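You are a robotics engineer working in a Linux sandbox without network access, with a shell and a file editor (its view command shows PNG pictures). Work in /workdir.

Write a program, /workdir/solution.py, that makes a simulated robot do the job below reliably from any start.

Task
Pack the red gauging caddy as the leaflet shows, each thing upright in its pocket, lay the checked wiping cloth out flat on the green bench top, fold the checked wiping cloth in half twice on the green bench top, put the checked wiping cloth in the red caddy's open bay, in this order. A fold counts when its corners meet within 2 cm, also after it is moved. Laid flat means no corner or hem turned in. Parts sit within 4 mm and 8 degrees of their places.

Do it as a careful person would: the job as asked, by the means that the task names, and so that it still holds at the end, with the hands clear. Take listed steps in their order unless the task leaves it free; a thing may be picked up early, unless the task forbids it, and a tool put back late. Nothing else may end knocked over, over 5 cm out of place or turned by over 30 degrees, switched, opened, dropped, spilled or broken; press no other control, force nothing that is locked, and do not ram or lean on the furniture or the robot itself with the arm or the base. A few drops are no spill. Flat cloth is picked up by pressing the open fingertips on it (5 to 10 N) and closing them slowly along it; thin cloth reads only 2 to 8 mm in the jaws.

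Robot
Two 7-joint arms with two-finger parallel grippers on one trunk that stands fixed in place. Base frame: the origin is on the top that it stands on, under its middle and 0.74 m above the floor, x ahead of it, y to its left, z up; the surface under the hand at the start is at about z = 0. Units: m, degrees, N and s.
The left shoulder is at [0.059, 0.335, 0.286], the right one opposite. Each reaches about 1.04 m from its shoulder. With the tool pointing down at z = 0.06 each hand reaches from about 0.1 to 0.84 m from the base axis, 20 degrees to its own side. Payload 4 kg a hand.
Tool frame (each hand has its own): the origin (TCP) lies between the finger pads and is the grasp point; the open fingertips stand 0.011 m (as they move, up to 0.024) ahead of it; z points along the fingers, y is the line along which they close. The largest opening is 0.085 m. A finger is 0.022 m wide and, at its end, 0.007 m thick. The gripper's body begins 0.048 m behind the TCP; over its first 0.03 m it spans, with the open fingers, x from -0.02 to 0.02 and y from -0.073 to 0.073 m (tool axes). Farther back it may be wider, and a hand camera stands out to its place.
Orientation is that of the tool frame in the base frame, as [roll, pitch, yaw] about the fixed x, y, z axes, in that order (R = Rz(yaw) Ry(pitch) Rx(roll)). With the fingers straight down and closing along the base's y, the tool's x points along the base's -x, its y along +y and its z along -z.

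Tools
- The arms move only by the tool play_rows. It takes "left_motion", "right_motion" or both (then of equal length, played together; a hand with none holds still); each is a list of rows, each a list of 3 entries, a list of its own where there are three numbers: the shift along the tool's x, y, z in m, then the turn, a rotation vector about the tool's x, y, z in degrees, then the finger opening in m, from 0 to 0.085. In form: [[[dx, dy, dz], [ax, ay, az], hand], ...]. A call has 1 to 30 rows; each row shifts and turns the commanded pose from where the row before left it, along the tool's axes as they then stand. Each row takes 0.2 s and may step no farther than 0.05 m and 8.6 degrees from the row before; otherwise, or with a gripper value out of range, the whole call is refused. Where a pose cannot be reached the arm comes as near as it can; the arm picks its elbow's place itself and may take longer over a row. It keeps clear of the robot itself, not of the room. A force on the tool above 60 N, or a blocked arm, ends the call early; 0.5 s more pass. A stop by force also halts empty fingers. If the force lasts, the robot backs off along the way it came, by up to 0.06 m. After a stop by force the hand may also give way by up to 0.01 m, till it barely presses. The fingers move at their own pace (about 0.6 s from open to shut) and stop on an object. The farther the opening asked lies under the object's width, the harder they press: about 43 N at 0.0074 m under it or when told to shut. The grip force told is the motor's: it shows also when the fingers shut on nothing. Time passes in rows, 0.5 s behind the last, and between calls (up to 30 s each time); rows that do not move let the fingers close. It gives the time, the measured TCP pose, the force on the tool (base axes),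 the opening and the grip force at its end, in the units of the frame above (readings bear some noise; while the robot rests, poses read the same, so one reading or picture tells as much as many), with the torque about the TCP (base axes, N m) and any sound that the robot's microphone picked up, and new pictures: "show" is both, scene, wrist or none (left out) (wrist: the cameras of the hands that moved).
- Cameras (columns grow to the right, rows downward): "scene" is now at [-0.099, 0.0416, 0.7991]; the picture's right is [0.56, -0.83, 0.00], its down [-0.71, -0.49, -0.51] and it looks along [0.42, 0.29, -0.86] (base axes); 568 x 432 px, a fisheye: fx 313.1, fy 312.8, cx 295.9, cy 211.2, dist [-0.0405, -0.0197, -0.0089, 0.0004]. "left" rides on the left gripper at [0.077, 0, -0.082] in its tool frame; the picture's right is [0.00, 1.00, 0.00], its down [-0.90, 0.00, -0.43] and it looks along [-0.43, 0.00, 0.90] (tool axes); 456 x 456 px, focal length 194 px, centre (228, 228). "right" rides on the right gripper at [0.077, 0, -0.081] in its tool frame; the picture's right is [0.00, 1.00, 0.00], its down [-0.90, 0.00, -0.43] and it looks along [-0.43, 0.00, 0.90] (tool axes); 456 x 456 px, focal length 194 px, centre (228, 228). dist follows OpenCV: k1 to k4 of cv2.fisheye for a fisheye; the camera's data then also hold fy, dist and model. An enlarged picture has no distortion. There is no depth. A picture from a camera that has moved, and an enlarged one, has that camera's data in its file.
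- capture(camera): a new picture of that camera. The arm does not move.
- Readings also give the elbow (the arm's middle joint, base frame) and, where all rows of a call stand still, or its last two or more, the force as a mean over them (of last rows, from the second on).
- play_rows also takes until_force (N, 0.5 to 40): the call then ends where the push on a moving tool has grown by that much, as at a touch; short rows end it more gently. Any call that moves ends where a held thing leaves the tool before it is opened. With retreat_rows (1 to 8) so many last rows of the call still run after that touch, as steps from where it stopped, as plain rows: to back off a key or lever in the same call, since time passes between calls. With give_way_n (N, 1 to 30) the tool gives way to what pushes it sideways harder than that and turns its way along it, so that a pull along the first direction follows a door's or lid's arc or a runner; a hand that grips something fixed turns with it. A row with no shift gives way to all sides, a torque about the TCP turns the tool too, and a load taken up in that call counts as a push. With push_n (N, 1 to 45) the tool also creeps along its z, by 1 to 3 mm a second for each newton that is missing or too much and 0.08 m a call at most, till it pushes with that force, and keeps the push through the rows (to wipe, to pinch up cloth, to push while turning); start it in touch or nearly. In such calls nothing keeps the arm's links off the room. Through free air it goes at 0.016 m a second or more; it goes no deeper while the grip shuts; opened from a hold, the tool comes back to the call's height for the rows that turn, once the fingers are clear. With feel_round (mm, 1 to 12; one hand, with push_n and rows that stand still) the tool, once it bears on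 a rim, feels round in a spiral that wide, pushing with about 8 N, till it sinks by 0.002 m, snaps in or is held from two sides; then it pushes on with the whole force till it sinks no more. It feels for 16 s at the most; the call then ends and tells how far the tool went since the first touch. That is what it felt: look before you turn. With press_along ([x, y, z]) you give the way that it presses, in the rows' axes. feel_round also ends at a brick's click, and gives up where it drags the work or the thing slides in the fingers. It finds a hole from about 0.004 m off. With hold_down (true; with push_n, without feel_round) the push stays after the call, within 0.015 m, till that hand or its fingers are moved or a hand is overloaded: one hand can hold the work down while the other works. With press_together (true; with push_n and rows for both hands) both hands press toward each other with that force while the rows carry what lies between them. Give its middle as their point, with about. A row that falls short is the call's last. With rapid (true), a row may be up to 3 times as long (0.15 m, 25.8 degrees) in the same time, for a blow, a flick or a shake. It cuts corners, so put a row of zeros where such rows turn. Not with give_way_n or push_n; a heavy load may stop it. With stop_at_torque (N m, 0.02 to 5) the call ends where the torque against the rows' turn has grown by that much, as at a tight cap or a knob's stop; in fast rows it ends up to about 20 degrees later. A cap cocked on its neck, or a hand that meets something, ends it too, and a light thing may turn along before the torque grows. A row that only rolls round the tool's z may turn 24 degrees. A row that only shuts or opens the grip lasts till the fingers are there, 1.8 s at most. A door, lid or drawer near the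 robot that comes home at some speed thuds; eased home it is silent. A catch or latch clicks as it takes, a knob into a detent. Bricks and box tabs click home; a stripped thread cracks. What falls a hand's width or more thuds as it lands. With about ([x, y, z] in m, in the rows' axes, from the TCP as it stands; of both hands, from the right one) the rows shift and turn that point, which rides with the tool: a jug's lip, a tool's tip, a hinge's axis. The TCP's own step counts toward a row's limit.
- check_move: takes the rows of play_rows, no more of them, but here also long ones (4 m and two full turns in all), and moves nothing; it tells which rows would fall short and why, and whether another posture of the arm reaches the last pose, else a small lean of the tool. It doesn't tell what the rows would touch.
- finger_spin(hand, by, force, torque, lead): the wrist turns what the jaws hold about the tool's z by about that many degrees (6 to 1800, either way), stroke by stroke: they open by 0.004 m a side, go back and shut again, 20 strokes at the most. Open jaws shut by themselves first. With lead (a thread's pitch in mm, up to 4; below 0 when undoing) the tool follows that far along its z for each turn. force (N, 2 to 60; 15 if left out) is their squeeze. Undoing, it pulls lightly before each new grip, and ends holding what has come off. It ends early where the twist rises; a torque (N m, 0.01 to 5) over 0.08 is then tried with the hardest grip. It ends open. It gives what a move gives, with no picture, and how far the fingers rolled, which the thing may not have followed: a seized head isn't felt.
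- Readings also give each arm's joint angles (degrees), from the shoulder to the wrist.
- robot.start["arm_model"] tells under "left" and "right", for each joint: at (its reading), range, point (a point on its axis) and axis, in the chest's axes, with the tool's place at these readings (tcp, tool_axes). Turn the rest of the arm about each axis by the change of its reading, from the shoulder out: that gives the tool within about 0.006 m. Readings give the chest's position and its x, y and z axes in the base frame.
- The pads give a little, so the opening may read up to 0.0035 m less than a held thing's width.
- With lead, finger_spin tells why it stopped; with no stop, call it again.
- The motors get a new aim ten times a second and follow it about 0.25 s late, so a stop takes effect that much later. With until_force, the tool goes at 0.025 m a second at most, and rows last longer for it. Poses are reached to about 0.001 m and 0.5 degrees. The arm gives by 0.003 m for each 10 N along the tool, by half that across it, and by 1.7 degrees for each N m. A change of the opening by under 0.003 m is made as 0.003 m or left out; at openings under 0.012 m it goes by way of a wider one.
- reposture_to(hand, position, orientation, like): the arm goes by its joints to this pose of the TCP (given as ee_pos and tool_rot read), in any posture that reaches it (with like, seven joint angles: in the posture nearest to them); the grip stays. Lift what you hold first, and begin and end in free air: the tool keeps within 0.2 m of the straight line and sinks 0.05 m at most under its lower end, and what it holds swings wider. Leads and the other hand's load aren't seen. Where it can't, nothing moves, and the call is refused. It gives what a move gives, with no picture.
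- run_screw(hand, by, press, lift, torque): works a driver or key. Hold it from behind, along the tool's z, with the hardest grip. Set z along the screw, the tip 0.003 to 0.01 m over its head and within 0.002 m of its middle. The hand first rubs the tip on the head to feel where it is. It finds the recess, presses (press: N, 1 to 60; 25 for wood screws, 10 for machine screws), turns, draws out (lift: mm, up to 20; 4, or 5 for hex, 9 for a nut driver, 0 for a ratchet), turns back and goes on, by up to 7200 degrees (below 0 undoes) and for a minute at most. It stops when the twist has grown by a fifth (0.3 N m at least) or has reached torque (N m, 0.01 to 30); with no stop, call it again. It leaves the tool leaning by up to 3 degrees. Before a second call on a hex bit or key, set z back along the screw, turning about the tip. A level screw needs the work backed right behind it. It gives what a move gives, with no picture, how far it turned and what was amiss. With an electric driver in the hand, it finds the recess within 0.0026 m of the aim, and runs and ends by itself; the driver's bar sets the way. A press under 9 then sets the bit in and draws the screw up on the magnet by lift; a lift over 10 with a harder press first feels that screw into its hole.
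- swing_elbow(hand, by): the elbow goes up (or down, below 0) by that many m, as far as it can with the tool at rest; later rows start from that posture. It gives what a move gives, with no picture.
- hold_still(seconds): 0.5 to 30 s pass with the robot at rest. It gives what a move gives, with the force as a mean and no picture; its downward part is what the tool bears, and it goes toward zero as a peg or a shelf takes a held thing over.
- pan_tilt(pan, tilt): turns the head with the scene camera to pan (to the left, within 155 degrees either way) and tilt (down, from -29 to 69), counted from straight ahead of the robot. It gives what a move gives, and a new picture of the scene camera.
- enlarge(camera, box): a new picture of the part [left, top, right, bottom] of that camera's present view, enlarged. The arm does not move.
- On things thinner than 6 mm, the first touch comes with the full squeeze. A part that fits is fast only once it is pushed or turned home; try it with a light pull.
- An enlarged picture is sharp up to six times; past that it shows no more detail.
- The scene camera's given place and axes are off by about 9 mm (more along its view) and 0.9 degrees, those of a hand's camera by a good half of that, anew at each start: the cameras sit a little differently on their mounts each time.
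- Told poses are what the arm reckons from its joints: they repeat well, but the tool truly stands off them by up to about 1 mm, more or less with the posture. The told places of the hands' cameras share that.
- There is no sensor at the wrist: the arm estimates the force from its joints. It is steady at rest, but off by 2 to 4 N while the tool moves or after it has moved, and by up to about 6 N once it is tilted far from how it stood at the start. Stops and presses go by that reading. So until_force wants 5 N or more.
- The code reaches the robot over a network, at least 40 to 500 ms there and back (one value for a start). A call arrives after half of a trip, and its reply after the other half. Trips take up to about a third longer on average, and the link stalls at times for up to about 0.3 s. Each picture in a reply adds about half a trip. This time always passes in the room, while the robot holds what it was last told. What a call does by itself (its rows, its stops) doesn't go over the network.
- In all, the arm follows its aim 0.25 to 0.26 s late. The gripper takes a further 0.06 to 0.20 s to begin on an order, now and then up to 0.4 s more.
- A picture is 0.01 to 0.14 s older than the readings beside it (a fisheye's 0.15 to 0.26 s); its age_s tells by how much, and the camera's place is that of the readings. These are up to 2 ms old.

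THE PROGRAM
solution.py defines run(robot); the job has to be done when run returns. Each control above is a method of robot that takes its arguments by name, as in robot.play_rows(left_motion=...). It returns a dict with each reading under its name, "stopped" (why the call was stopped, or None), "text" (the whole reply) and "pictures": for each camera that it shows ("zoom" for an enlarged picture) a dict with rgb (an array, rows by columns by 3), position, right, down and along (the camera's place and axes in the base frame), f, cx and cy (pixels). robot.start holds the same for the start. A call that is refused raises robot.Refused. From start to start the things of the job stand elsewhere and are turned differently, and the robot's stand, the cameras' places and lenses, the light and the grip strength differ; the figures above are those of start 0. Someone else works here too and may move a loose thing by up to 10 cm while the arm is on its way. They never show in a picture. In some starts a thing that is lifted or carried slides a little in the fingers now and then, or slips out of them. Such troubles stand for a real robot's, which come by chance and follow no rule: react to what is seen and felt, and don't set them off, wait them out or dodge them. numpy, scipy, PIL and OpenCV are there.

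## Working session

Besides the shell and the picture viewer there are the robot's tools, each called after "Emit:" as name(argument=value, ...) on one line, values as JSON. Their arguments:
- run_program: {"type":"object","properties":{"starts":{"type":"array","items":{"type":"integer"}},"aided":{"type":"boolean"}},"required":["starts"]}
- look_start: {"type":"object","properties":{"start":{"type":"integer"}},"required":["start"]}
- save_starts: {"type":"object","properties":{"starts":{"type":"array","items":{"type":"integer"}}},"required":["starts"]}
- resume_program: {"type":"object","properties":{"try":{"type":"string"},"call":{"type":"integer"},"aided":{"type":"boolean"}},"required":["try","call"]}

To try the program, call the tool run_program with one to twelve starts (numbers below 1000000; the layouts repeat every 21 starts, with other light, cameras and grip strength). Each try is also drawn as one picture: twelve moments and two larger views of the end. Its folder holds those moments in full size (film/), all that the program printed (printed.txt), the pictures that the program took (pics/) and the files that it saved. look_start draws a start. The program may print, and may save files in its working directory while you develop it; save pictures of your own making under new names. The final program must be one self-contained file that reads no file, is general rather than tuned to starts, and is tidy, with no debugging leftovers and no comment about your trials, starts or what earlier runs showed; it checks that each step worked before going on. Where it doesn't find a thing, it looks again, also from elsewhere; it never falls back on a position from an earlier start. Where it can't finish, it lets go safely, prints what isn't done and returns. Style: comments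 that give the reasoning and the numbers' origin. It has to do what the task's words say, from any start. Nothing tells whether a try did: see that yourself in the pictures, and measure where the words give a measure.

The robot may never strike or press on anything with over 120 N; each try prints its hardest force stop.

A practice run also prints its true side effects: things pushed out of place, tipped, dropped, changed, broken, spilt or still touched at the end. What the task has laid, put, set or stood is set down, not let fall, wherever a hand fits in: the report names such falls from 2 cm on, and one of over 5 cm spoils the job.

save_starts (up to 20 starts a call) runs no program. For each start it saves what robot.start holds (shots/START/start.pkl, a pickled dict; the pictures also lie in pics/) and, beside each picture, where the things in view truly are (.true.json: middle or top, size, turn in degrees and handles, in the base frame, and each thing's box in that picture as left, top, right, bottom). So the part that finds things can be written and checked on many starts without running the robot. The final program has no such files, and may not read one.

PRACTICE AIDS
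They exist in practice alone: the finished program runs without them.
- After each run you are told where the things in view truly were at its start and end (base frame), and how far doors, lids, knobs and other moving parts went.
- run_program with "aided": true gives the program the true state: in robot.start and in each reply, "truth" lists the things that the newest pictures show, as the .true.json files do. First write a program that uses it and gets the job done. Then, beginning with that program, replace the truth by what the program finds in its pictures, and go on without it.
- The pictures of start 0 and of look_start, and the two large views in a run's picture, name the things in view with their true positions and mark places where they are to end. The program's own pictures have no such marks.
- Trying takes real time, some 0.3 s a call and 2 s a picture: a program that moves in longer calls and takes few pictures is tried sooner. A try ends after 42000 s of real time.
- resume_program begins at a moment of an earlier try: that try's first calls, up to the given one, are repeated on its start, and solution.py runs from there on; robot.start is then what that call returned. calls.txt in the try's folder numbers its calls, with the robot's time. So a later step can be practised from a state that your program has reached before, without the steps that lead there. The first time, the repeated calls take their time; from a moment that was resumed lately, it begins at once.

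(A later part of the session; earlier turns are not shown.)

```bash
cd /workdir; sed -n 1,300p src/p3.py
```

```text
# ---------------------------------------------------------------- what stands where

# The hand's camera and the middle of its free view, in the tool's axes: the palm
# hides what lies more than 36 degrees from the tool's z.
CAMERA_AT, CAMERA_AIM = np.array([0.077, 0.0, -0.082]), unit([-0.25, 0.0, 1.0])
# The head's pole: its foot and its bracket, as seen from the hands' cameras.
POLE_AXIS = np.array([-0.02, 0.0, 0.0])
POLE_FOOT, POLE_BRACKET = (0.05, 0.05), (0.078, 0.028, 0.135)


def hand_balls(opening):
    """Balls (x, y, z, radius) in the tool's axes that outline the hand."""
    tip, inner = fingertip(opening), opening / 2
    knuckle = 0.03 + 0.365 * opening
    balls = [(0, 0, -0.07, 0.024), (0, 0, -0.105, 0.04), (0.05, 0, -0.11, 0.025), (0.085, 0, -0.092, 0.03)]
    balls += [(0, 0, -back, 0.048) for back in (0.14, 0.18, 0.22, 0.265, 0.31)]
    for side in (-1, 1):
        for back, thick in ((0, 0.008), (0.012, 0.014), (0.024, 0.014), (0.036, 0.016)):
            balls += [(x, side * y, tip - back, 0) for x in (-0.011, 0, 0.011) for y in (inner, inner + thick)]
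        for back in (0.05, 0.065, 0.08):
            balls += [(x, side * knuckle, tip - back, 0.012) for x in (-0.004, 0.004)]
            balls += [(x, side * knuckle / 2, tip - back - 0.005, 0.012) for x in (-0.008, 0.008)]
    return np.array(balls)


def outside(*gaps):
    """The distance to a box-like body, from the gaps to it along its axes."""
    gaps = np.array(gaps)
    return np.linalg.norm(np.maximum(gaps, 0), axis=0) + np.minimum(gaps.max(0), 0)


def cylinder_gap(points, at, radius, top):
    return outside(np.linalg.norm((points - at)[..., :2], axis=-1) - radius, points[..., 2] - at[2] - top)


def box_gap(points, place, half_x, half_y, top):
    x, y, z = np.moveaxis(place.local(points), -1, 0)
    return outside(abs(x) - half_x, abs(y) - half_y, z - top)


@dataclass(eq=False)
class Thing:
    kind: Kind
    place: Place
    packed: bool = False

    def gap(self, points):
        if not self.kind.round:
            return box_gap(points, self.place, *self.kind.painted.max(0))
        return np.min([cylinder_gap(points, self.place.at, *tier) for tier in self.kind.tiers], 0)


class Room:
    """What the robot has found so far, and how near a hand would come to it."""

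    def __init__(self, bench, caddy, leaflet):
        self.bench, self.caddy, self.leaflet = bench, caddy, leaflet
        self.holder = None
        self.things = []

    def move_caddy(self, caddy):
        for thing in self.things:
            if thing.packed:
                thing.place = Place(caddy.world(self.caddy.local(thing.place.at)), caddy.yaw)
        self.caddy = caddy

    def leaflet_gap(self, points):
        x, y, z = np.moveaxis(self.leaflet.local(points), -1, 0)
        (front, _), (ridge, top), (back, _) = LEAFLET_SIDE
        normal = unit([top, front - ridge])
        side = np.max([(y - front) * normal[0] + z * normal[1], back - y, z - top], 0)
        return outside(abs(x) - LEAFLET_HALF, side)

    def gaps(self, points, but=None, caddy=True):
        """Each point's distance to the nearest thing other than `but`."""
        origin = Place(np.zeros(3))
        gaps = [points[..., 2], points @ self.bench.v - self.bench.wall, self.leaflet_gap(points),
                cylinder_gap(points, origin.at, *POLE_FOOT), box_gap(points, origin, *POLE_BRACKET),
                cylinder_gap(points, POLE_AXIS, 0.03, 0.8)]
        gaps += [cylinder_gap(points, flat(SHOULDER[hand]), 0.052, 0.35) for hand in HANDS]
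        gaps += [thing.gap(points) for thing in self.things if thing is not but]
        if caddy:
            gaps.append(box_gap(points, self.caddy, CADDY_SIZE[0] / 2, CADDY_SIZE[1] / 2, CADDY_SIZE[2]))
        if self.holder is not None:
            gaps.append(cylinder_gap(points, self.holder, HOLDER_RADIUS, HOLDER_HEIGHT))
        return np.min(gaps, 0)

    def clearance(self, points, rots, balls, **options):
        """The least gap of these balls, for each of the tool's poses."""
        middles = np.asarray(points)[:, None] + balls[:, :3] @ np.swapaxes(rots, 1, 2)
        return (self.gaps(middles, **options) - balls[:, 3]).min(1)

    def route(self, hand, start, goal, balls, but=None):
        """A way from one pose to another: up, round the arm's base in an arc, and
        down. The arc is raised, or bent in or out, and the hand is turned early or
        late, by as little as a clearance of 0.02 asks."""
        (point, rot), (end, end_rot) = start, goal
        (heading, lean), (end_heading, end_lean) = heading_and_lean(rot), heading_and_lean(end_rot)
        first, last = flat(point - SHOULDER[hand]), flat(end - SHOULDER[hand])
        turns = wrist_turn(hand, point, heading), wrist_turn(hand, end, end_heading)
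        share = np.linspace(0, 1, 3 + int(max(length(last - first) / 0.03, abs(turns[1] - turns[0]) / 20)))
        angles = bearing(first) + wrap(bearing(last) - bearing(first)) * share
        radii = np.interp(share, (0, 1), (length(first), length(last)))
        slope = np.interp(share, (0, 1), (point[2], end[2]))
        rots = {pace: np.array([attitude(angle + np.interp(part, (0, 1), turns), lean + (end_lean - lean) * part)
                                for angle, part in zip(angles, np.interp(share, pace, (0, 1)))])
                for pace in ((0, 1), (0, 0.6), (0.4, 1))}
        ends = self.clearance([point, end], np.array([rot, end_rot]), balls, but=but)
        wanted, best = min(0.02, ends.min() - 0.002), (-np.inf, None)
        options = itertools.product(np.arange(min(point[2], end[2]), 0.56, 0.025), (0, 0.05, -0.05, 0.1, -0.1), rots)
        for height, bend, pace in sorted(options, key=lambda o: o[0] + abs(o[1]) + 0.02 * (o[2] != (0, 1))):
            points = flat(SHOULDER[hand]) + towards(angles).T * (radii + bend * np.sin(np.pi * share))[:, None]
            points[:, 2] = np.maximum(height, slope)
            gap = self.clearance(points, rots[pace], balls, but=but).min()
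            wrists = np.linalg.norm(points - rots[pace][:, :, 2] * WRIST_TO_TCP - SHOULDER[hand], axis=1)
            gap -= max(0, WRIST_RANGE[0] - 0.01 - wrists.min(), wrists.max() - WRIST_RANGE[1] - 0.015)
            if gap > best[0]:
                best = (gap, list(zip(points, rots[pace])))
            if gap >= wanted:
                break
        return [(at, turned, None) for at, turned in best[1][:-1:2] + [best[1][-1], goal]]


class Worker:
    """The robot in its room: travelling, parking and finding the rigid things."""

    def __init__(self, rig):
        self.rig = rig
        self.room = None

    def travel(self, hand, point, rot, opening=None):
        """Take the empty hand to a pose, clear of everything."""
        opening = self.rig.asked[hand] if opening is None else opening
        way = self.room.route(hand, self.rig.pose(hand), (point, rot), hand_balls(opening))
        self.rig.move(hand, [(at, turned, opening) for at, turned, _ in way])
        return self.rig.is_at(hand, point, 0.012)

    def parking(self, hand):
        """Out of the other arm's way and out of the scene camera's view of the things."""
        yaw = self.room.bench.yaw
        angle, radius, height = (yaw + 15, 0.45, 0.36) if hand == "left" else (yaw - 8, 0.24, 0.52)
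        return flat(SHOULDER[hand]) + towards(angle) * radius + UP * height, attitude(angle + 180)

    def park(self, hand):
        point, rot = self.parking(hand)
        if not self.rig.is_at(hand, point, 0.02):
            self.travel(hand, point, rot)

    def viewpoint(self, hand, target, distance, turn=180):
        """The pose from which the hand's camera sees a point, that far off."""
        heading, lean = bearing(target - SHOULDER[hand]) + turn, NO_LEAN
        for _ in range(4):
            rot = attitude(heading, lean)
            point = target - rot @ (CAMERA_AT + CAMERA_AIM * distance)
            if in_reach(hand, point, rot):
                break
            lean = lean_to_reach(hand, point) * 1.1
        return point, rot

    def find_furniture(self, wide):
        """The bench, the caddy and the leaflet in a picture of the scene camera."""
        bench = find_bench(wide)
        if bench is None:
            return None
        view = TopView(wide, bench.corners().mean(0), 0.8, 0.0025)
        caddy, leaflet = find_caddy(view), find_leaflet(view, bench)
        return Room(bench, caddy, leaflet) if caddy and leaflet else None

    def get_bearings(self):
        """Clear the view, find the furniture, and calibrate all three cameras."""
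        rig = self.rig
        bench = find_bench(rig.picture("scene", rig.last["pictures"]["scene"]))
        if bench is None:
            bench = find_bench(self.turn_head(20))
        if bench is None:
            raise GiveUp("the green bench top was not found")
        # Nothing else is known yet, so the hands pass well above the leaflet's 0.265.
        self.room = Room(bench, None, None)
        for hand in HANDS:
            rig.rise(hand, 0.34)
            rig.move(hand, [(*self.parking(hand), OPEN)])
        for pan in (20, 45, 0, 70):
            wide = self.turn_head(pan)
            self.room = self.find_furniture(wide)
            if self.room:
                break
        else:
            raise GiveUp("the caddy or the leaflet was not found")
        block_corners = self.room.caddy.world(BLOCK_MIDDLE + patch((-0.13, 0.13), (-0.11, 0.11), 0, 2))
        close = rig.look_closely("scene", wide, block_corners)
        for hand in ("right", "left"):
            self.park(OTHER[hand])
            self.calibrate_hand(hand)
        # Scatter of the scene camera's mount, as the robot's data sheet gives it.
        rig.mount["scene"], _, _ = calibrate([close], self.room.caddy, [0.006, 0.006] + [0.012] * 4, True)
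        wide.correct(rig.mount["scene"])
        better = self.find_furniture(wide)
        if better:
            self.room.bench, self.room.leaflet = better.bench, better.leaflet

    def turn_head(self, pan):
        self.rig.last = self.rig.robot.pan_tilt(pan=pan, tilt=69)
        return self.rig.look("scene")

    def calibrate_hand(self, hand):
        """Two near views from opposite sides fix the camera's offset; a farther
        one parts its shift from its tilt."""
        rig, room = self.rig, self.room
        for extra in (0, 30):
            pictures = []
            for turn, distance in ((255, 0.245), (165, 0.34), (75, 0.245)):
                middle = room.caddy.world(BLOCK_MIDDLE)
                self.travel(hand, *self.viewpoint(hand, middle, distance, turn + extra), OPEN)
                around = room.caddy.world(BLOCK_MIDDLE + patch((-0.11, 0.11), (-0.085, 0.085), 0, 2))
                pictures.append(rig.look_closely(hand, rig.look(hand), around))
            error, caddy, agreeing = calibrate(pictures, room.caddy, [0.004, 0.004, 0.008, 0.008, 0.008, 0.008])
            if agreeing > 0.6:
                # The scene camera saw the leaflet with much the same error as the caddy.
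                room.leaflet = room.leaflet.moved((caddy.at - room.caddy.at)[:2])
                rig.mount[hand], room.caddy = error, caddy
                return
        raise GiveUp("the caddy's pockets were not found")

    def spot(self, view, kind):
        """Where things of this kind seem to stand on the bench, and how well each fits."""
        room = self.room
        for place, share in sightings(view, kind, HOLDER_FLOOR if kind is THERMOMETER else 0.0):
            free = min(room.leaflet_gap(place.at + UP * 0.02),
                       box_gap(place.at, room.caddy, CADDY_SIZE[0] / 2, CADDY_SIZE[1] / 2, 1.0))
            if kind is THERMOMETER:
                # Other things are white too; only this one rises from a black holder.
                holder = place.world(rings((0.017, 0.02), (0.017, HOLDER_HEIGHT - HOLDER_FLOOR)))
                share *= ((view.read(view.light, holder) < -0.5).mean() > 0.6
                          and view.read(view.bench(), place.world(rings((0.04, 0.02)))).mean() > 0.15)
            if free > 0:
                yield place, share

    def observe(self, view, least):
        """Bring the loose things up to date from a view. One whose place shows bare
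        bench is forgotten, and where two kinds claim a patch the better fit has it."""
        room, bare = self.room, view.bench()
        room.things = [thing for thing in room.things if thing.packed or view.read(
            bare, thing.place.world(thing.kind.painted * [0.6, 0.6, 0.95])).mean() < 0.85]
        loose = [thing for thing in room.things if not thing.packed]
        found = [(share, kind, place) for kind in dict.fromkeys(self.missing() + [thing.kind for thing in loose])
                 for place, share in self.spot(view, kind) if share > least]
        claimed = []
        for _, kind, place in sorted(found, key=lambda sighting: -sighting[0]):
            outline = hull(view.cells(place.world(kind.painted)))
            if any(overlap(outline, other) > 0.25 for other in claimed):
                continue
            claimed.append(outline)
            near = [thing for thing in room.things if length(flat(thing.place.at - place.at)) < 0.025]
            if not near and kind in self.missing():
                room.things.append(Thing(kind, place))
            elif near and near[0].kind is kind:
                near[0].place = place
            else:
                continue
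            if kind is THERMOMETER:
                room.holder = flat(place.at)

    def missing(self):
        kinds = [kind for kind, _, _ in POCKETS]
        for thing in self.room.things:
            kinds.remove(thing.kind)
        return kinds

    def survey(self):
        """Find all loose things afresh: by the scene camera, patch by patch from
        the caddy's near side on, and what it misses by the hands' cameras."""
        rig, room, bench = self.rig, self.room, self.room.bench
        for hand in HANDS:
            self.park(hand)
        room.things = [thing for thing in room.things if thing.packed]
        middle = room.caddy.at @ bench.u
        patches = [bench.at(middle + du, np.interp(share, (0, 1), (bench.wall, bench.edge)))
                   for du in (-0.25, 0.1, -0.55, 0.45) for share in (0.7, 0.3)]
        wide = rig.look("scene")
        for centre in patches:
            if self.missing():
                close = rig.look_closely("scene", wide, centre + patch((-0.17, 0.17), (-0.17, 0.17), 0.04, 2))
                self.observe(TopView(close, centre, 0.32, 0.001), 0.72)
        for centre, hand in itertools.product(patches[:4], HANDS):
            if self.missing() and length(flat(centre - SHOULDER[hand])) > 0.25:
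                self.park(OTHER[hand])
                self.travel(hand, *self.viewpoint(hand, centre, 0.42), OPEN)
                self.observe(TopView(rig.look(hand), centre, 0.35, 0.001), 0.62)


# ---------------------------------------------------------------- packing

CARRY_HEIGHT = 0.11  # of a carried thing's foot: over all but the thermometer
SQUEEZE = 0.008      # asked under a thing's width: the jaws' full 43 N
TILTS = (0, 15, -15, 28, -28, 40, -40)


@dataclass
```

```bash
cd /workdir; sed -n 300,600p src/p3.py; cat dev.py
```

```text
@dataclass
class Grip:
    """How a thing is taken and put in. The tool leans the same way at both ends,
    about its closing line, so the pads stay upright and so does the thing."""
    hand: str
    tip: float      # height of the fingertips over the thing's foot
    width: float
    slack: float    # room on each side of the thing on the way down
    tilt: float
    taking: float = 0.0
    putting: float = 0.0
    merit: float = 0.0

    @property
    def opening(self):
        return self.width + 2 * self.slack

    def resembles(self, other):
        return (self.hand, self.tilt) == (other.hand, other.tilt) and abs(wrap(self.taking - other.taking)) < 40

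    def pose(self, foot, heading):
        """The thing's axis crosses the pads' middle line 0.01 from their tips."""
        rot = attitude(heading, towards(heading) * self.tilt)
        height = self.tip - 0.01 * rot[2, 2] + 0.011 * abs(rot[2, 0])
        return foot + UP * height + rot[:, 2] * (0.01 - fingertip(self.width)), rot

    def approach(self, thing, heading):
        """The TCP's places for the last look, just over the thing, and at the grip."""
        point, rot = self.pose(thing.place.at, heading)
        over = point + UP * (thing.kind.height + 0.01 - self.tip)
        back = (max(0.125, thing.kind.height + 0.045) - self.tip) / rot[2, 2]
        return [point + rot[:, 2] * back, over, point], rot

    def loaded_balls(self, kind):
        """The hand's balls with those of the thing that it holds."""
        point, rot = self.pose(np.zeros(3), 0)
        radius = kind.tiers[0][0]
        load = np.vstack([rings((radius, z))[::3] for z in np.linspace(0, kind.height, 4)])
        return np.vstack([hand_balls(self.width), np.column_stack([(load - point) @ rot, np.zeros(len(load))])])


def crowding(hand, point):
    """How far the straight arm to a point comes within 0.15 of the head's pole."""
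    start, line = flat(SHOULDER[hand]), flat(point - SHOULDER[hand])
    nearest = start + line * np.clip((POLE_AXIS - start) @ line / (line @ line), 0, 1)
    return max(0.0, 0.15 - length(nearest - POLE_AXIS))


class Packer(Worker):
    """Puts the things into their pockets, in the leaflet's order."""

    def seat(self, step):
        """Where the foot of that step's thing belongs."""
        return self.room.caddy.world(flat(POCKETS[step][1]) + UP * POCKET_FLOOR)

    def rate(self, grip, headings, stations, balls, **options):
        """The clearance at each heading, or -1 where the arm cannot follow."""
        ways = [stations(heading) for heading in headings]
        rots = np.array([rot for _, rot in ways])
        gaps = np.min([self.room.clearance(points, rots, balls, **options)
                       for points in zip(*[points for points, _ in ways])], 0)
        fine = [all(in_reach(grip.hand, point, rot) and 30 < wrist_turn(grip.hand, point, heading) < 330
                    for point in points) for (points, rot), heading in zip(ways, headings)]
        return np.where(fine, gaps, -1.0)

    def taking_gaps(self, thing, grip, headings):
        return self.rate(grip, headings, lambda heading: grip.approach(thing, heading),
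                         hand_balls(grip.opening), but=thing)

    def grips(self, thing, step):
        """The ways to move a thing to its pocket. Clearance counts up to 0.012;
        beyond that an upright hand, a free arm and short moves decide."""
        kind, seat, found = thing.kind, self.seat(step), []
        for hand, (rank, (tip, width)), tilt in itertools.product(HANDS, enumerate(kind.grips), TILTS):
            grip = Grip(hand, tip, width, 0.004, tilt)
            takes = puts = np.arange(0.0, 360.0, 15.0)
            if not kind.round:
                square = np.array([90, 270] if width < SLOT_LENGTH / 2 else [0, 180])
                takes, puts = thing.place.yaw + square, self.room.caddy.yaw + square

            def lowering(heading):
                point, rot = grip.pose(seat, heading)
                return [point + UP * CARRY_HEIGHT, point], rot

            # The fingertips end just over the block by design, so it is left out.
            put = self.rate(grip, puts, lowering, hand_balls(grip.opening), but=thing, caddy=False)
            turns = [np.array([wrist_turn(hand, at, heading) for heading in headings])
                     for at, headings in ((thing.place.at, takes), (seat, puts))]
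            parked = self.rig.is_at(hand, self.parking(hand)[0], 0.02)
            cost = (0.002 * rank + 0.0001 * abs(tilt) + 0.002 * parked + 0.1 * crowding(hand, thing.place.at)
                    + 0.00001 * (abs(turns[0][:, None] - turns[1][None]) + abs(turns[0][:, None] - 180)))
            for slack in (0.007, 0.004) if put.max() > 0 else ():
                gaps = np.minimum(self.taking_gaps(thing, Grip(hand, tip, width, slack, tilt), takes)[:, None], put)
                merit = np.where(gaps > 0.001, np.minimum(gaps, 0.012) + slack / 2 - cost, -1)
                for _ in range(2):
                    i, j = np.unravel_index(merit.argmax(), merit.shape)
                    if merit[i, j] > -1:
                        found.append(Grip(hand, tip, width, slack, tilt, takes[i], puts[j], merit[i, j]))
                    merit[abs(wrap(takes - takes[i])) < 50] = -1
        return found

    def carrying(self, thing, grip, start, foot, heading):
        """The way from a pose to where the held thing hangs over a place."""
        goal = grip.pose(flat(foot) + UP * CARRY_HEIGHT, heading)
        return self.room.route(grip.hand, start, goal, grip.loaded_balls(thing.kind), but=thing)

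    def arm_agrees(self, thing, grip, step):
        """Whether the robot confirms the whole move, with 0.012 to spare toward its trunk."""
        rig, seat = self.rig, self.seat(step)
        points, rot = grip.approach(thing, grip.taking)
        lifted = points[-1] + UP * CARRY_HEIGHT
        way = self.room.route(grip.hand, rig.pose(grip.hand), (points[0], rot), hand_balls(OPEN))[::2]
        way += [(point, rot, None) for point in points + [lifted + unit(flat(POLE_AXIS - lifted)) * 0.012]]
        way += self.carrying(thing, grip, (lifted, rot), seat, grip.putting)[::2]
        return rig.can_follow(grip.hand, way + [(*grip.pose(seat, grip.putting), None)])

    def plan(self, step, failed):
        """The thing and the best grip for a step, unlike those that have failed."""
        options = [(thing, grip) for thing in self.room.things
                   if thing.kind is POCKETS[step][0] and not thing.packed for grip in self.grips(thing, step)]
        options.sort(key=lambda option: -option[1].merit)
        refused = list(failed)
        for hand in dict.fromkeys(grip.hand for _, grip in options):
            self.park(OTHER[hand])
            for thing, grip in options:
                if grip.hand == hand and not any(map(grip.resembles, refused)):
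                    if self.arm_agrees(thing, grip, step):
                        return thing, grip
                    refused.append(grip)
        return None, None

    def confirm(self, thing, grip):
        """Look down from the hand: update the things around, and measure this one."""
        rig = self.rig
        wide = rig.look(grip.hand)
        view = TopView(wide, thing.place.at, 0.22, 0.001)
        self.observe(view, 0.8)
        if thing in self.room.things:
            close = rig.look_closely(grip.hand, wide, thing.place.world(rings((0.04, 0), (0.03, thing.kind.height))))
            middle = view.points(view.cells(thing.place.at + UP * thing.kind.height * 0.7))
            for place, share in self.spot(TopView(close, middle, 0.11, 0.0004), thing.kind):
                if share > 0.68 and length(place.at - thing.place.at) < 0.02:
                    thing.place = place
                    if not thing.kind.round:
                        grip.taking += wrap(4 * (place.yaw - grip.taking)) / 4
                    return True
        return False

    def holds(self, grip):
        """The pads give by up to 0.0035; empty jaws would close by the whole squeeze."""
        return -0.005 < self.rig.width(grip.hand) - grip.width < 0.003

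    def take(self, thing, grip):
        rig, hand = self.rig, grip.hand
        (_, over, point), rot = grip.approach(thing, grip.taking)
        rig.move(hand, [(over + UP * 0.01, rot, grip.opening), (over, rot, None), (over, rot, None)])
        rig.move(hand, [(point, rot, None)], step=0.02, until_force=6.0)
        if rig.is_at(hand, point, 0.004):
            rig.jaws(hand, [grip.width + 0.003, grip.width - SQUEEZE, grip.width - SQUEEZE])
            if self.holds(grip):
                rig.move(hand, [(point + UP * 0.03, rot, None), (point + UP * CARRY_HEIGHT, rot, None)], step=0.025)
                return True
            rig.jaws(hand, [grip.opening] * 3)
        rig.rise(hand, over[2] + 0.03)
        return False

    def carry(self, thing, grip, foot, heading):
        """Bring the held thing over a place. A slide in the fingers may stop the
        move as a slip does; the jaws' width tells which it was."""
        rig, hand = self.rig, grip.hand
        for _ in range(3):
            if not self.holds(grip):
                return False
            way = self.carrying(thing, grip, rig.pose(hand), foot, heading)
            if not rig.move(hand, way, step=0.04):
                return self.holds(grip) and rig.is_at(hand, way[-1][0], 0.01)
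        return False

    def see_caddy(self, hand, span):
        """Measure the caddy's place anew from where the hand is; False if it is not there."""
        rig, room = self.rig, self.room
        around = room.caddy.world(BLOCK_MIDDLE + patch((-0.1, 0.1), (-0.08, 0.08), 0, 2))
        filled = sum(thing.packed for thing in room.things)
        caddy, agreeing = locate_caddy(rig.look_closely(hand, rig.look(hand), around), room.caddy, filled, span)
        # One picture is good to about 0.0015, so a smaller shift is no news.
        if agreeing > 0.25 and length(caddy.world(BLOCK_MIDDLE) - room.caddy.world(BLOCK_MIDDLE)) > 0.002:
            room.move_caddy(caddy)
        return agreeing > 0.25

    def find_again(self):
        """After a mishap: the caddy and every loose thing, afresh."""
        room = self.room
        for hand in HANDS:
            self.park(hand)
        caddy = find_caddy(TopView(self.rig.look("scene"), room.caddy.at, 0.4, 0.0025))
        if caddy and length(caddy.world(BLOCK_MIDDLE) - room.caddy.world(BLOCK_MIDDLE)) > 0.015:
            room.move_caddy(caddy)
            self.travel("left", *self.viewpoint("left", caddy.world(BLOCK_MIDDLE), 0.27), OPEN)
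            self.see_caddy("left", 0.03)
        self.survey()

    def put_in(self, grip, step):
        """Lower the thing until it bears. The pockets have under 0.0005 of play, so
        where it lands on the rim the hand feels for the hole."""
        rig, hand = self.rig, grip.hand
        point, rot = grip.pose(self.seat(step), grip.putting)
        depth = BLOCK_TOP - POCKET_FLOOR

        def is_in():
            return rig.pose(hand)[0][2] - point[2] < depth / 2

        rig.move(hand, [(point + UP * (depth + 0.02), rot, None)], step=0.025)
        rig.move(hand, [(point - UP * 0.005, rot, None)], step=0.02, until_force=6.0)
        for spiral in (4, 8):
            if not is_in() and self.holds(grip):
                rig.jaws(hand, [rig.asked[hand]] * 3, push_n=12, feel_round=spiral,
                         press_along=(rot.T @ -UP).tolist())
        return is_in()

    def let_go(self, grip, kind):
        rig, hand = self.rig, grip.hand
        rig.jaws(hand, [grip.width + 0.008] * 3)
        point, rot = rig.pose(hand)
        clear = point + UP * (kind.height - grip.tip + 0.015)
        rig.move(hand, [(clear, rot, None), (clear + UP * 0.05, rot, OPEN)], step=0.025)

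    def put_back(self, thing, grip):
        """Stand a thing that is still held where it was taken, and free the hand."""
        rig, hand = self.rig, grip.hand
        point, rot = grip.pose(thing.place.at, grip.taking)
        rig.rise(hand, point[2] + CARRY_HEIGHT)
        if self.holds(grip):
            self.carry(thing, grip, thing.place.at, grip.taking)
            rig.move(hand, [(point - UP * 0.005, rot, None)], step=0.02, until_force=6.0)
        self.let_go(grip, thing.kind)

    def is_seated(self, hand, step):
        """Whether the step's thing shows at its pocket's place, sunk to the floor."""
        rig, kind, seat = self.rig, POCKETS[step][0], self.seat(step)
        close = rig.look_closely(hand, rig.look(hand), seat + rings((0.04, 0.03), (0.03, kind.height)))
        return any(share > 0.55 and length(place.at - seat) < 0.008 for place, share
                   in sightings(TopView(close, seat, 0.13, 0.0005, BLOCK_TOP), kind, POCKET_FLOOR, BLOCK_TOP))

    def move_thing(self, thing, grip, step, insist):
        """From over the measured thing to its pocket. False where it must be tried anew."""
        if not self.take(thing, grip):
            return False
        if not (self.carry(thing, grip, self.seat(step), grip.putting)
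                and (self.see_caddy(grip.hand, 0.015) or insist) and self.put_in(grip, step)):
            self.put_back(thing, grip)
            return False
        self.let_go(grip, thing.kind)
        thing.place, thing.packed = Place(self.seat(step), self.room.caddy.yaw), True
        for turn in (180, 100, 260):
            if self.is_seated(grip.hand, step):
                return True
            self.travel(grip.hand, *self.viewpoint(grip.hand, thing.place.at, 0.3, turn), OPEN)
        self.room.things.remove(thing)
        return False

    def pack_step(self, step):
        failed, mishaps = [], 0
        for _ in range(8):
            thing, grip = self.plan(step, failed)
            if thing is None:
                failed = []
                self.find_again()
                continue
            (lookout, _, _), rot = grip.approach(thing, grip.taking)
            self.travel(grip.hand, lookout, rot, OPEN)
            planned = thing.place.at
            if not self.confirm(thing, grip):
                # If it has been moved but is still in view, it is known anew by now.
                if thing in self.room.things:
                    failed.append(grip)
                    self.survey()
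            elif length(thing.place.at - planned) < 0.015:
                if self.taking_gaps(thing, grip, [grip.taking])[0] < 0.001 or not self.arm_agrees(thing, grip, step):
                    failed.append(grip)
                elif self.move_thing(thing, grip, step, insist=mishaps > 0):
                    return
                else:
                    mishaps += 1
                    failed += [grip] * (mishaps > 1)
                    self.find_again()
        raise GiveUp("the %s is not in its pocket" % POCKETS[step][0].name)

    def pack(self):
        self.survey()
        for step in range(len(POCKETS)):
            self.pack_step(step)


# ======== development hooks (never in the final file)
import json, time, os, functools, traceback
np.set_printoptions(precision=1, suppress=True, linewidth=220)
LOG = open('log.txt', 'w'); DAT = open('data.jsonl', 'w'); T0 = time.time(); DEV = {'truth': {}, 'n': 0, 'depth': 0}
BM = np.array([[1, 1, 0], [-1, 1, 0], [0, 0, 2 ** .5]]) / 2 ** .5
def log(*a): print('%5.1f' % DEV.get('t', 0), *a, file=LOG, flush=True)
def mm(x): return ','.join('%.1f' % (k * 1000) for k in x)
def show(x):
    if isinstance(x, Thing): return '<%s %s>' % (x.kind.name, mm(x.place.at))
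    if isinstance(x, Kind): return x.name
    if isinstance(x, Place): return '(%s y%.1f)' % (mm(x.at), x.yaw)
    if isinstance(x, Grip): return 'G(%s tip%.0f sl%.0f tilt%d %d>%d m%.1f)' % (x.hand, x.tip * 1000, x.slack * 1000, x.tilt, x.taking, x.putting, x.merit * 1000)
    if isinstance(x, np.ndarray): return mm(x) if x.ndim == 1 and len(x) < 7 else '[..]'
    if isinstance(x, (tuple, list)): return '[' + ' '.join(show(k) for k in x[:6]) + ']'
    if isinstance(x, (float, np.floating)): return '%.4g' % x
    if isinstance(x, (bool, np.bool_, int, str, np.integer)) or x is None: return str(x)
    return '_'
def trace(owner, *names):
    for name in names:
        def wrapf(f, name=name):
            @functools.wraps(f)
            def g(*a, **k):
                before = ' '.join(s for s in map(show, a) if s != '_'); r = f(*a, **k); log(name, before, '->', show(r)); return r
            return g
        if owner is None: globals()[name] = wrapf(globals()[name])
        else: setattr(owner, name, wrapf(getattr(owner, name)))
def ticket(n, tag):
    for i in range(100):
        try: os.mkdir('/tmp/ticket_%s_%d' % (tag, i)); return i % n
        except FileExistsError: pass
class Spy:
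    def __init__(s, robot): s.r = robot; s.start = robot.start; s.Refused = robot.Refused; s.last = robot.start; s.seen(robot.start)
    def seen(s, r):
        used = set()
        for t in r.get('truth') or []:
            if 'centre' in t and 'cloth' not in t['name']:
                old = DEV['truth'].setdefault(t['name'], []); c = np.array(t['centre'])
                if len(old) < (2 if 'bottle' in t['name'] else 1) and all(length(o['centre'] - c) > .03 for o in old): old.append(t); continue
                if 'bottle' in t['name']:
                    allb = [x for x in r['truth'] if x['name'] == t['name']]
                    if len(allb) == 2: DEV['truth'][t['name']] = allb
                    if t['tilt'] > 5: log('   TRUE bottle tilt', t['tilt'], mm(c))
                    continue
                o = old[0]; d = length(o['centre'] - c)
                if d > .0025 or abs(o['tilt'] - t['tilt']) > 2:
                    if t['foot_top_z'][0] < .004 or t['tilt'] > 3 or t['name'] in ('gauging caddy', 'leaflet'): log('   TRUE', t['name'], mm(o['centre']), '>', mm(c), 'tilt', t['tilt'], 'yaw', t['yaw'], 'foot', t['foot_top_z'][0])
                    old[0] = t
            elif 'cloth' in t['name']: DEV['cloth'] = t
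    def __getattr__(s, name):
        def call(**k):
            r = getattr(s.r, name)(**k); DEV['n'] += 1
            if name == 'check_move':
                bad = [x for key, x in r.items() if 'short' in key]
                if bad: log('   check', str(bad)[:110])
                return r
            if 't' in r: DEV['t'] = r['t']
            if 'left_ee_pos' in r: s.last = r
            s.seen(r)
            if name == 'play_rows' and (r['stopped'] or 'feel_round' in k or 'until_force' in k and DEV.get('verbose')):
                h = 'left' if 'left_motion' in k else 'right'
                log('   #%d' % DEV['n'], h, 'feel' if 'feel_round' in k else '', mm(r[h + '_ee_pos']), 'w %.1f' % (r[h + '_grip_width'] * 1000), 'F', np.array(r[h + '_ft_force']), str(r['stopped'])[:70])
            for cam, p in (r.get('pictures') or {}).items():
                c = k.get('camera', cam); f = 'p%03d_%s%s.png' % (DEV['n'], c, 'Z' if cam == 'zoom' else '')
                cv2.imwrite(f, p['rgb'][:, :, ::-1])
                print(json.dumps(dict(file=f, camera=c, t=DEV.get('t'), tag=DEV.get('tag'), mount=DEV['rig'].mount[c].tolist() if 'rig' in DEV else None, rot=s.last.get(c + '_tool_rot'), pos=s.last.get(c + '_ee_pos'), width=s.last.get(c + '_grip_width'), truth=r.get('truth'),
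                                      cam={a: np.array(x).tolist() for a, x in p.items() if a != 'rgb'}), default=lambda x: np.array(x).tolist()), file=DAT, flush=True)
            return r
        return call
_move = Rig.move
def move(self, hand, way, *a, **k):
    r = _move(self, hand, way, *a, **k); e = self.pose(hand)[0] - way[-1][0]
    if not r and length(e) > .008 and 'push_n' not in k: log('   SHORT', hand, mm(e), self.last[hand + '_joint angles'])
    return r
Rig.move = move
def truth_err(thing):
    T = DEV['truth'].get(thing.kind.name, [])
    return min((flat(thing.place.at - t['centre']) for t in T), key=length)[:2] if T else []
```

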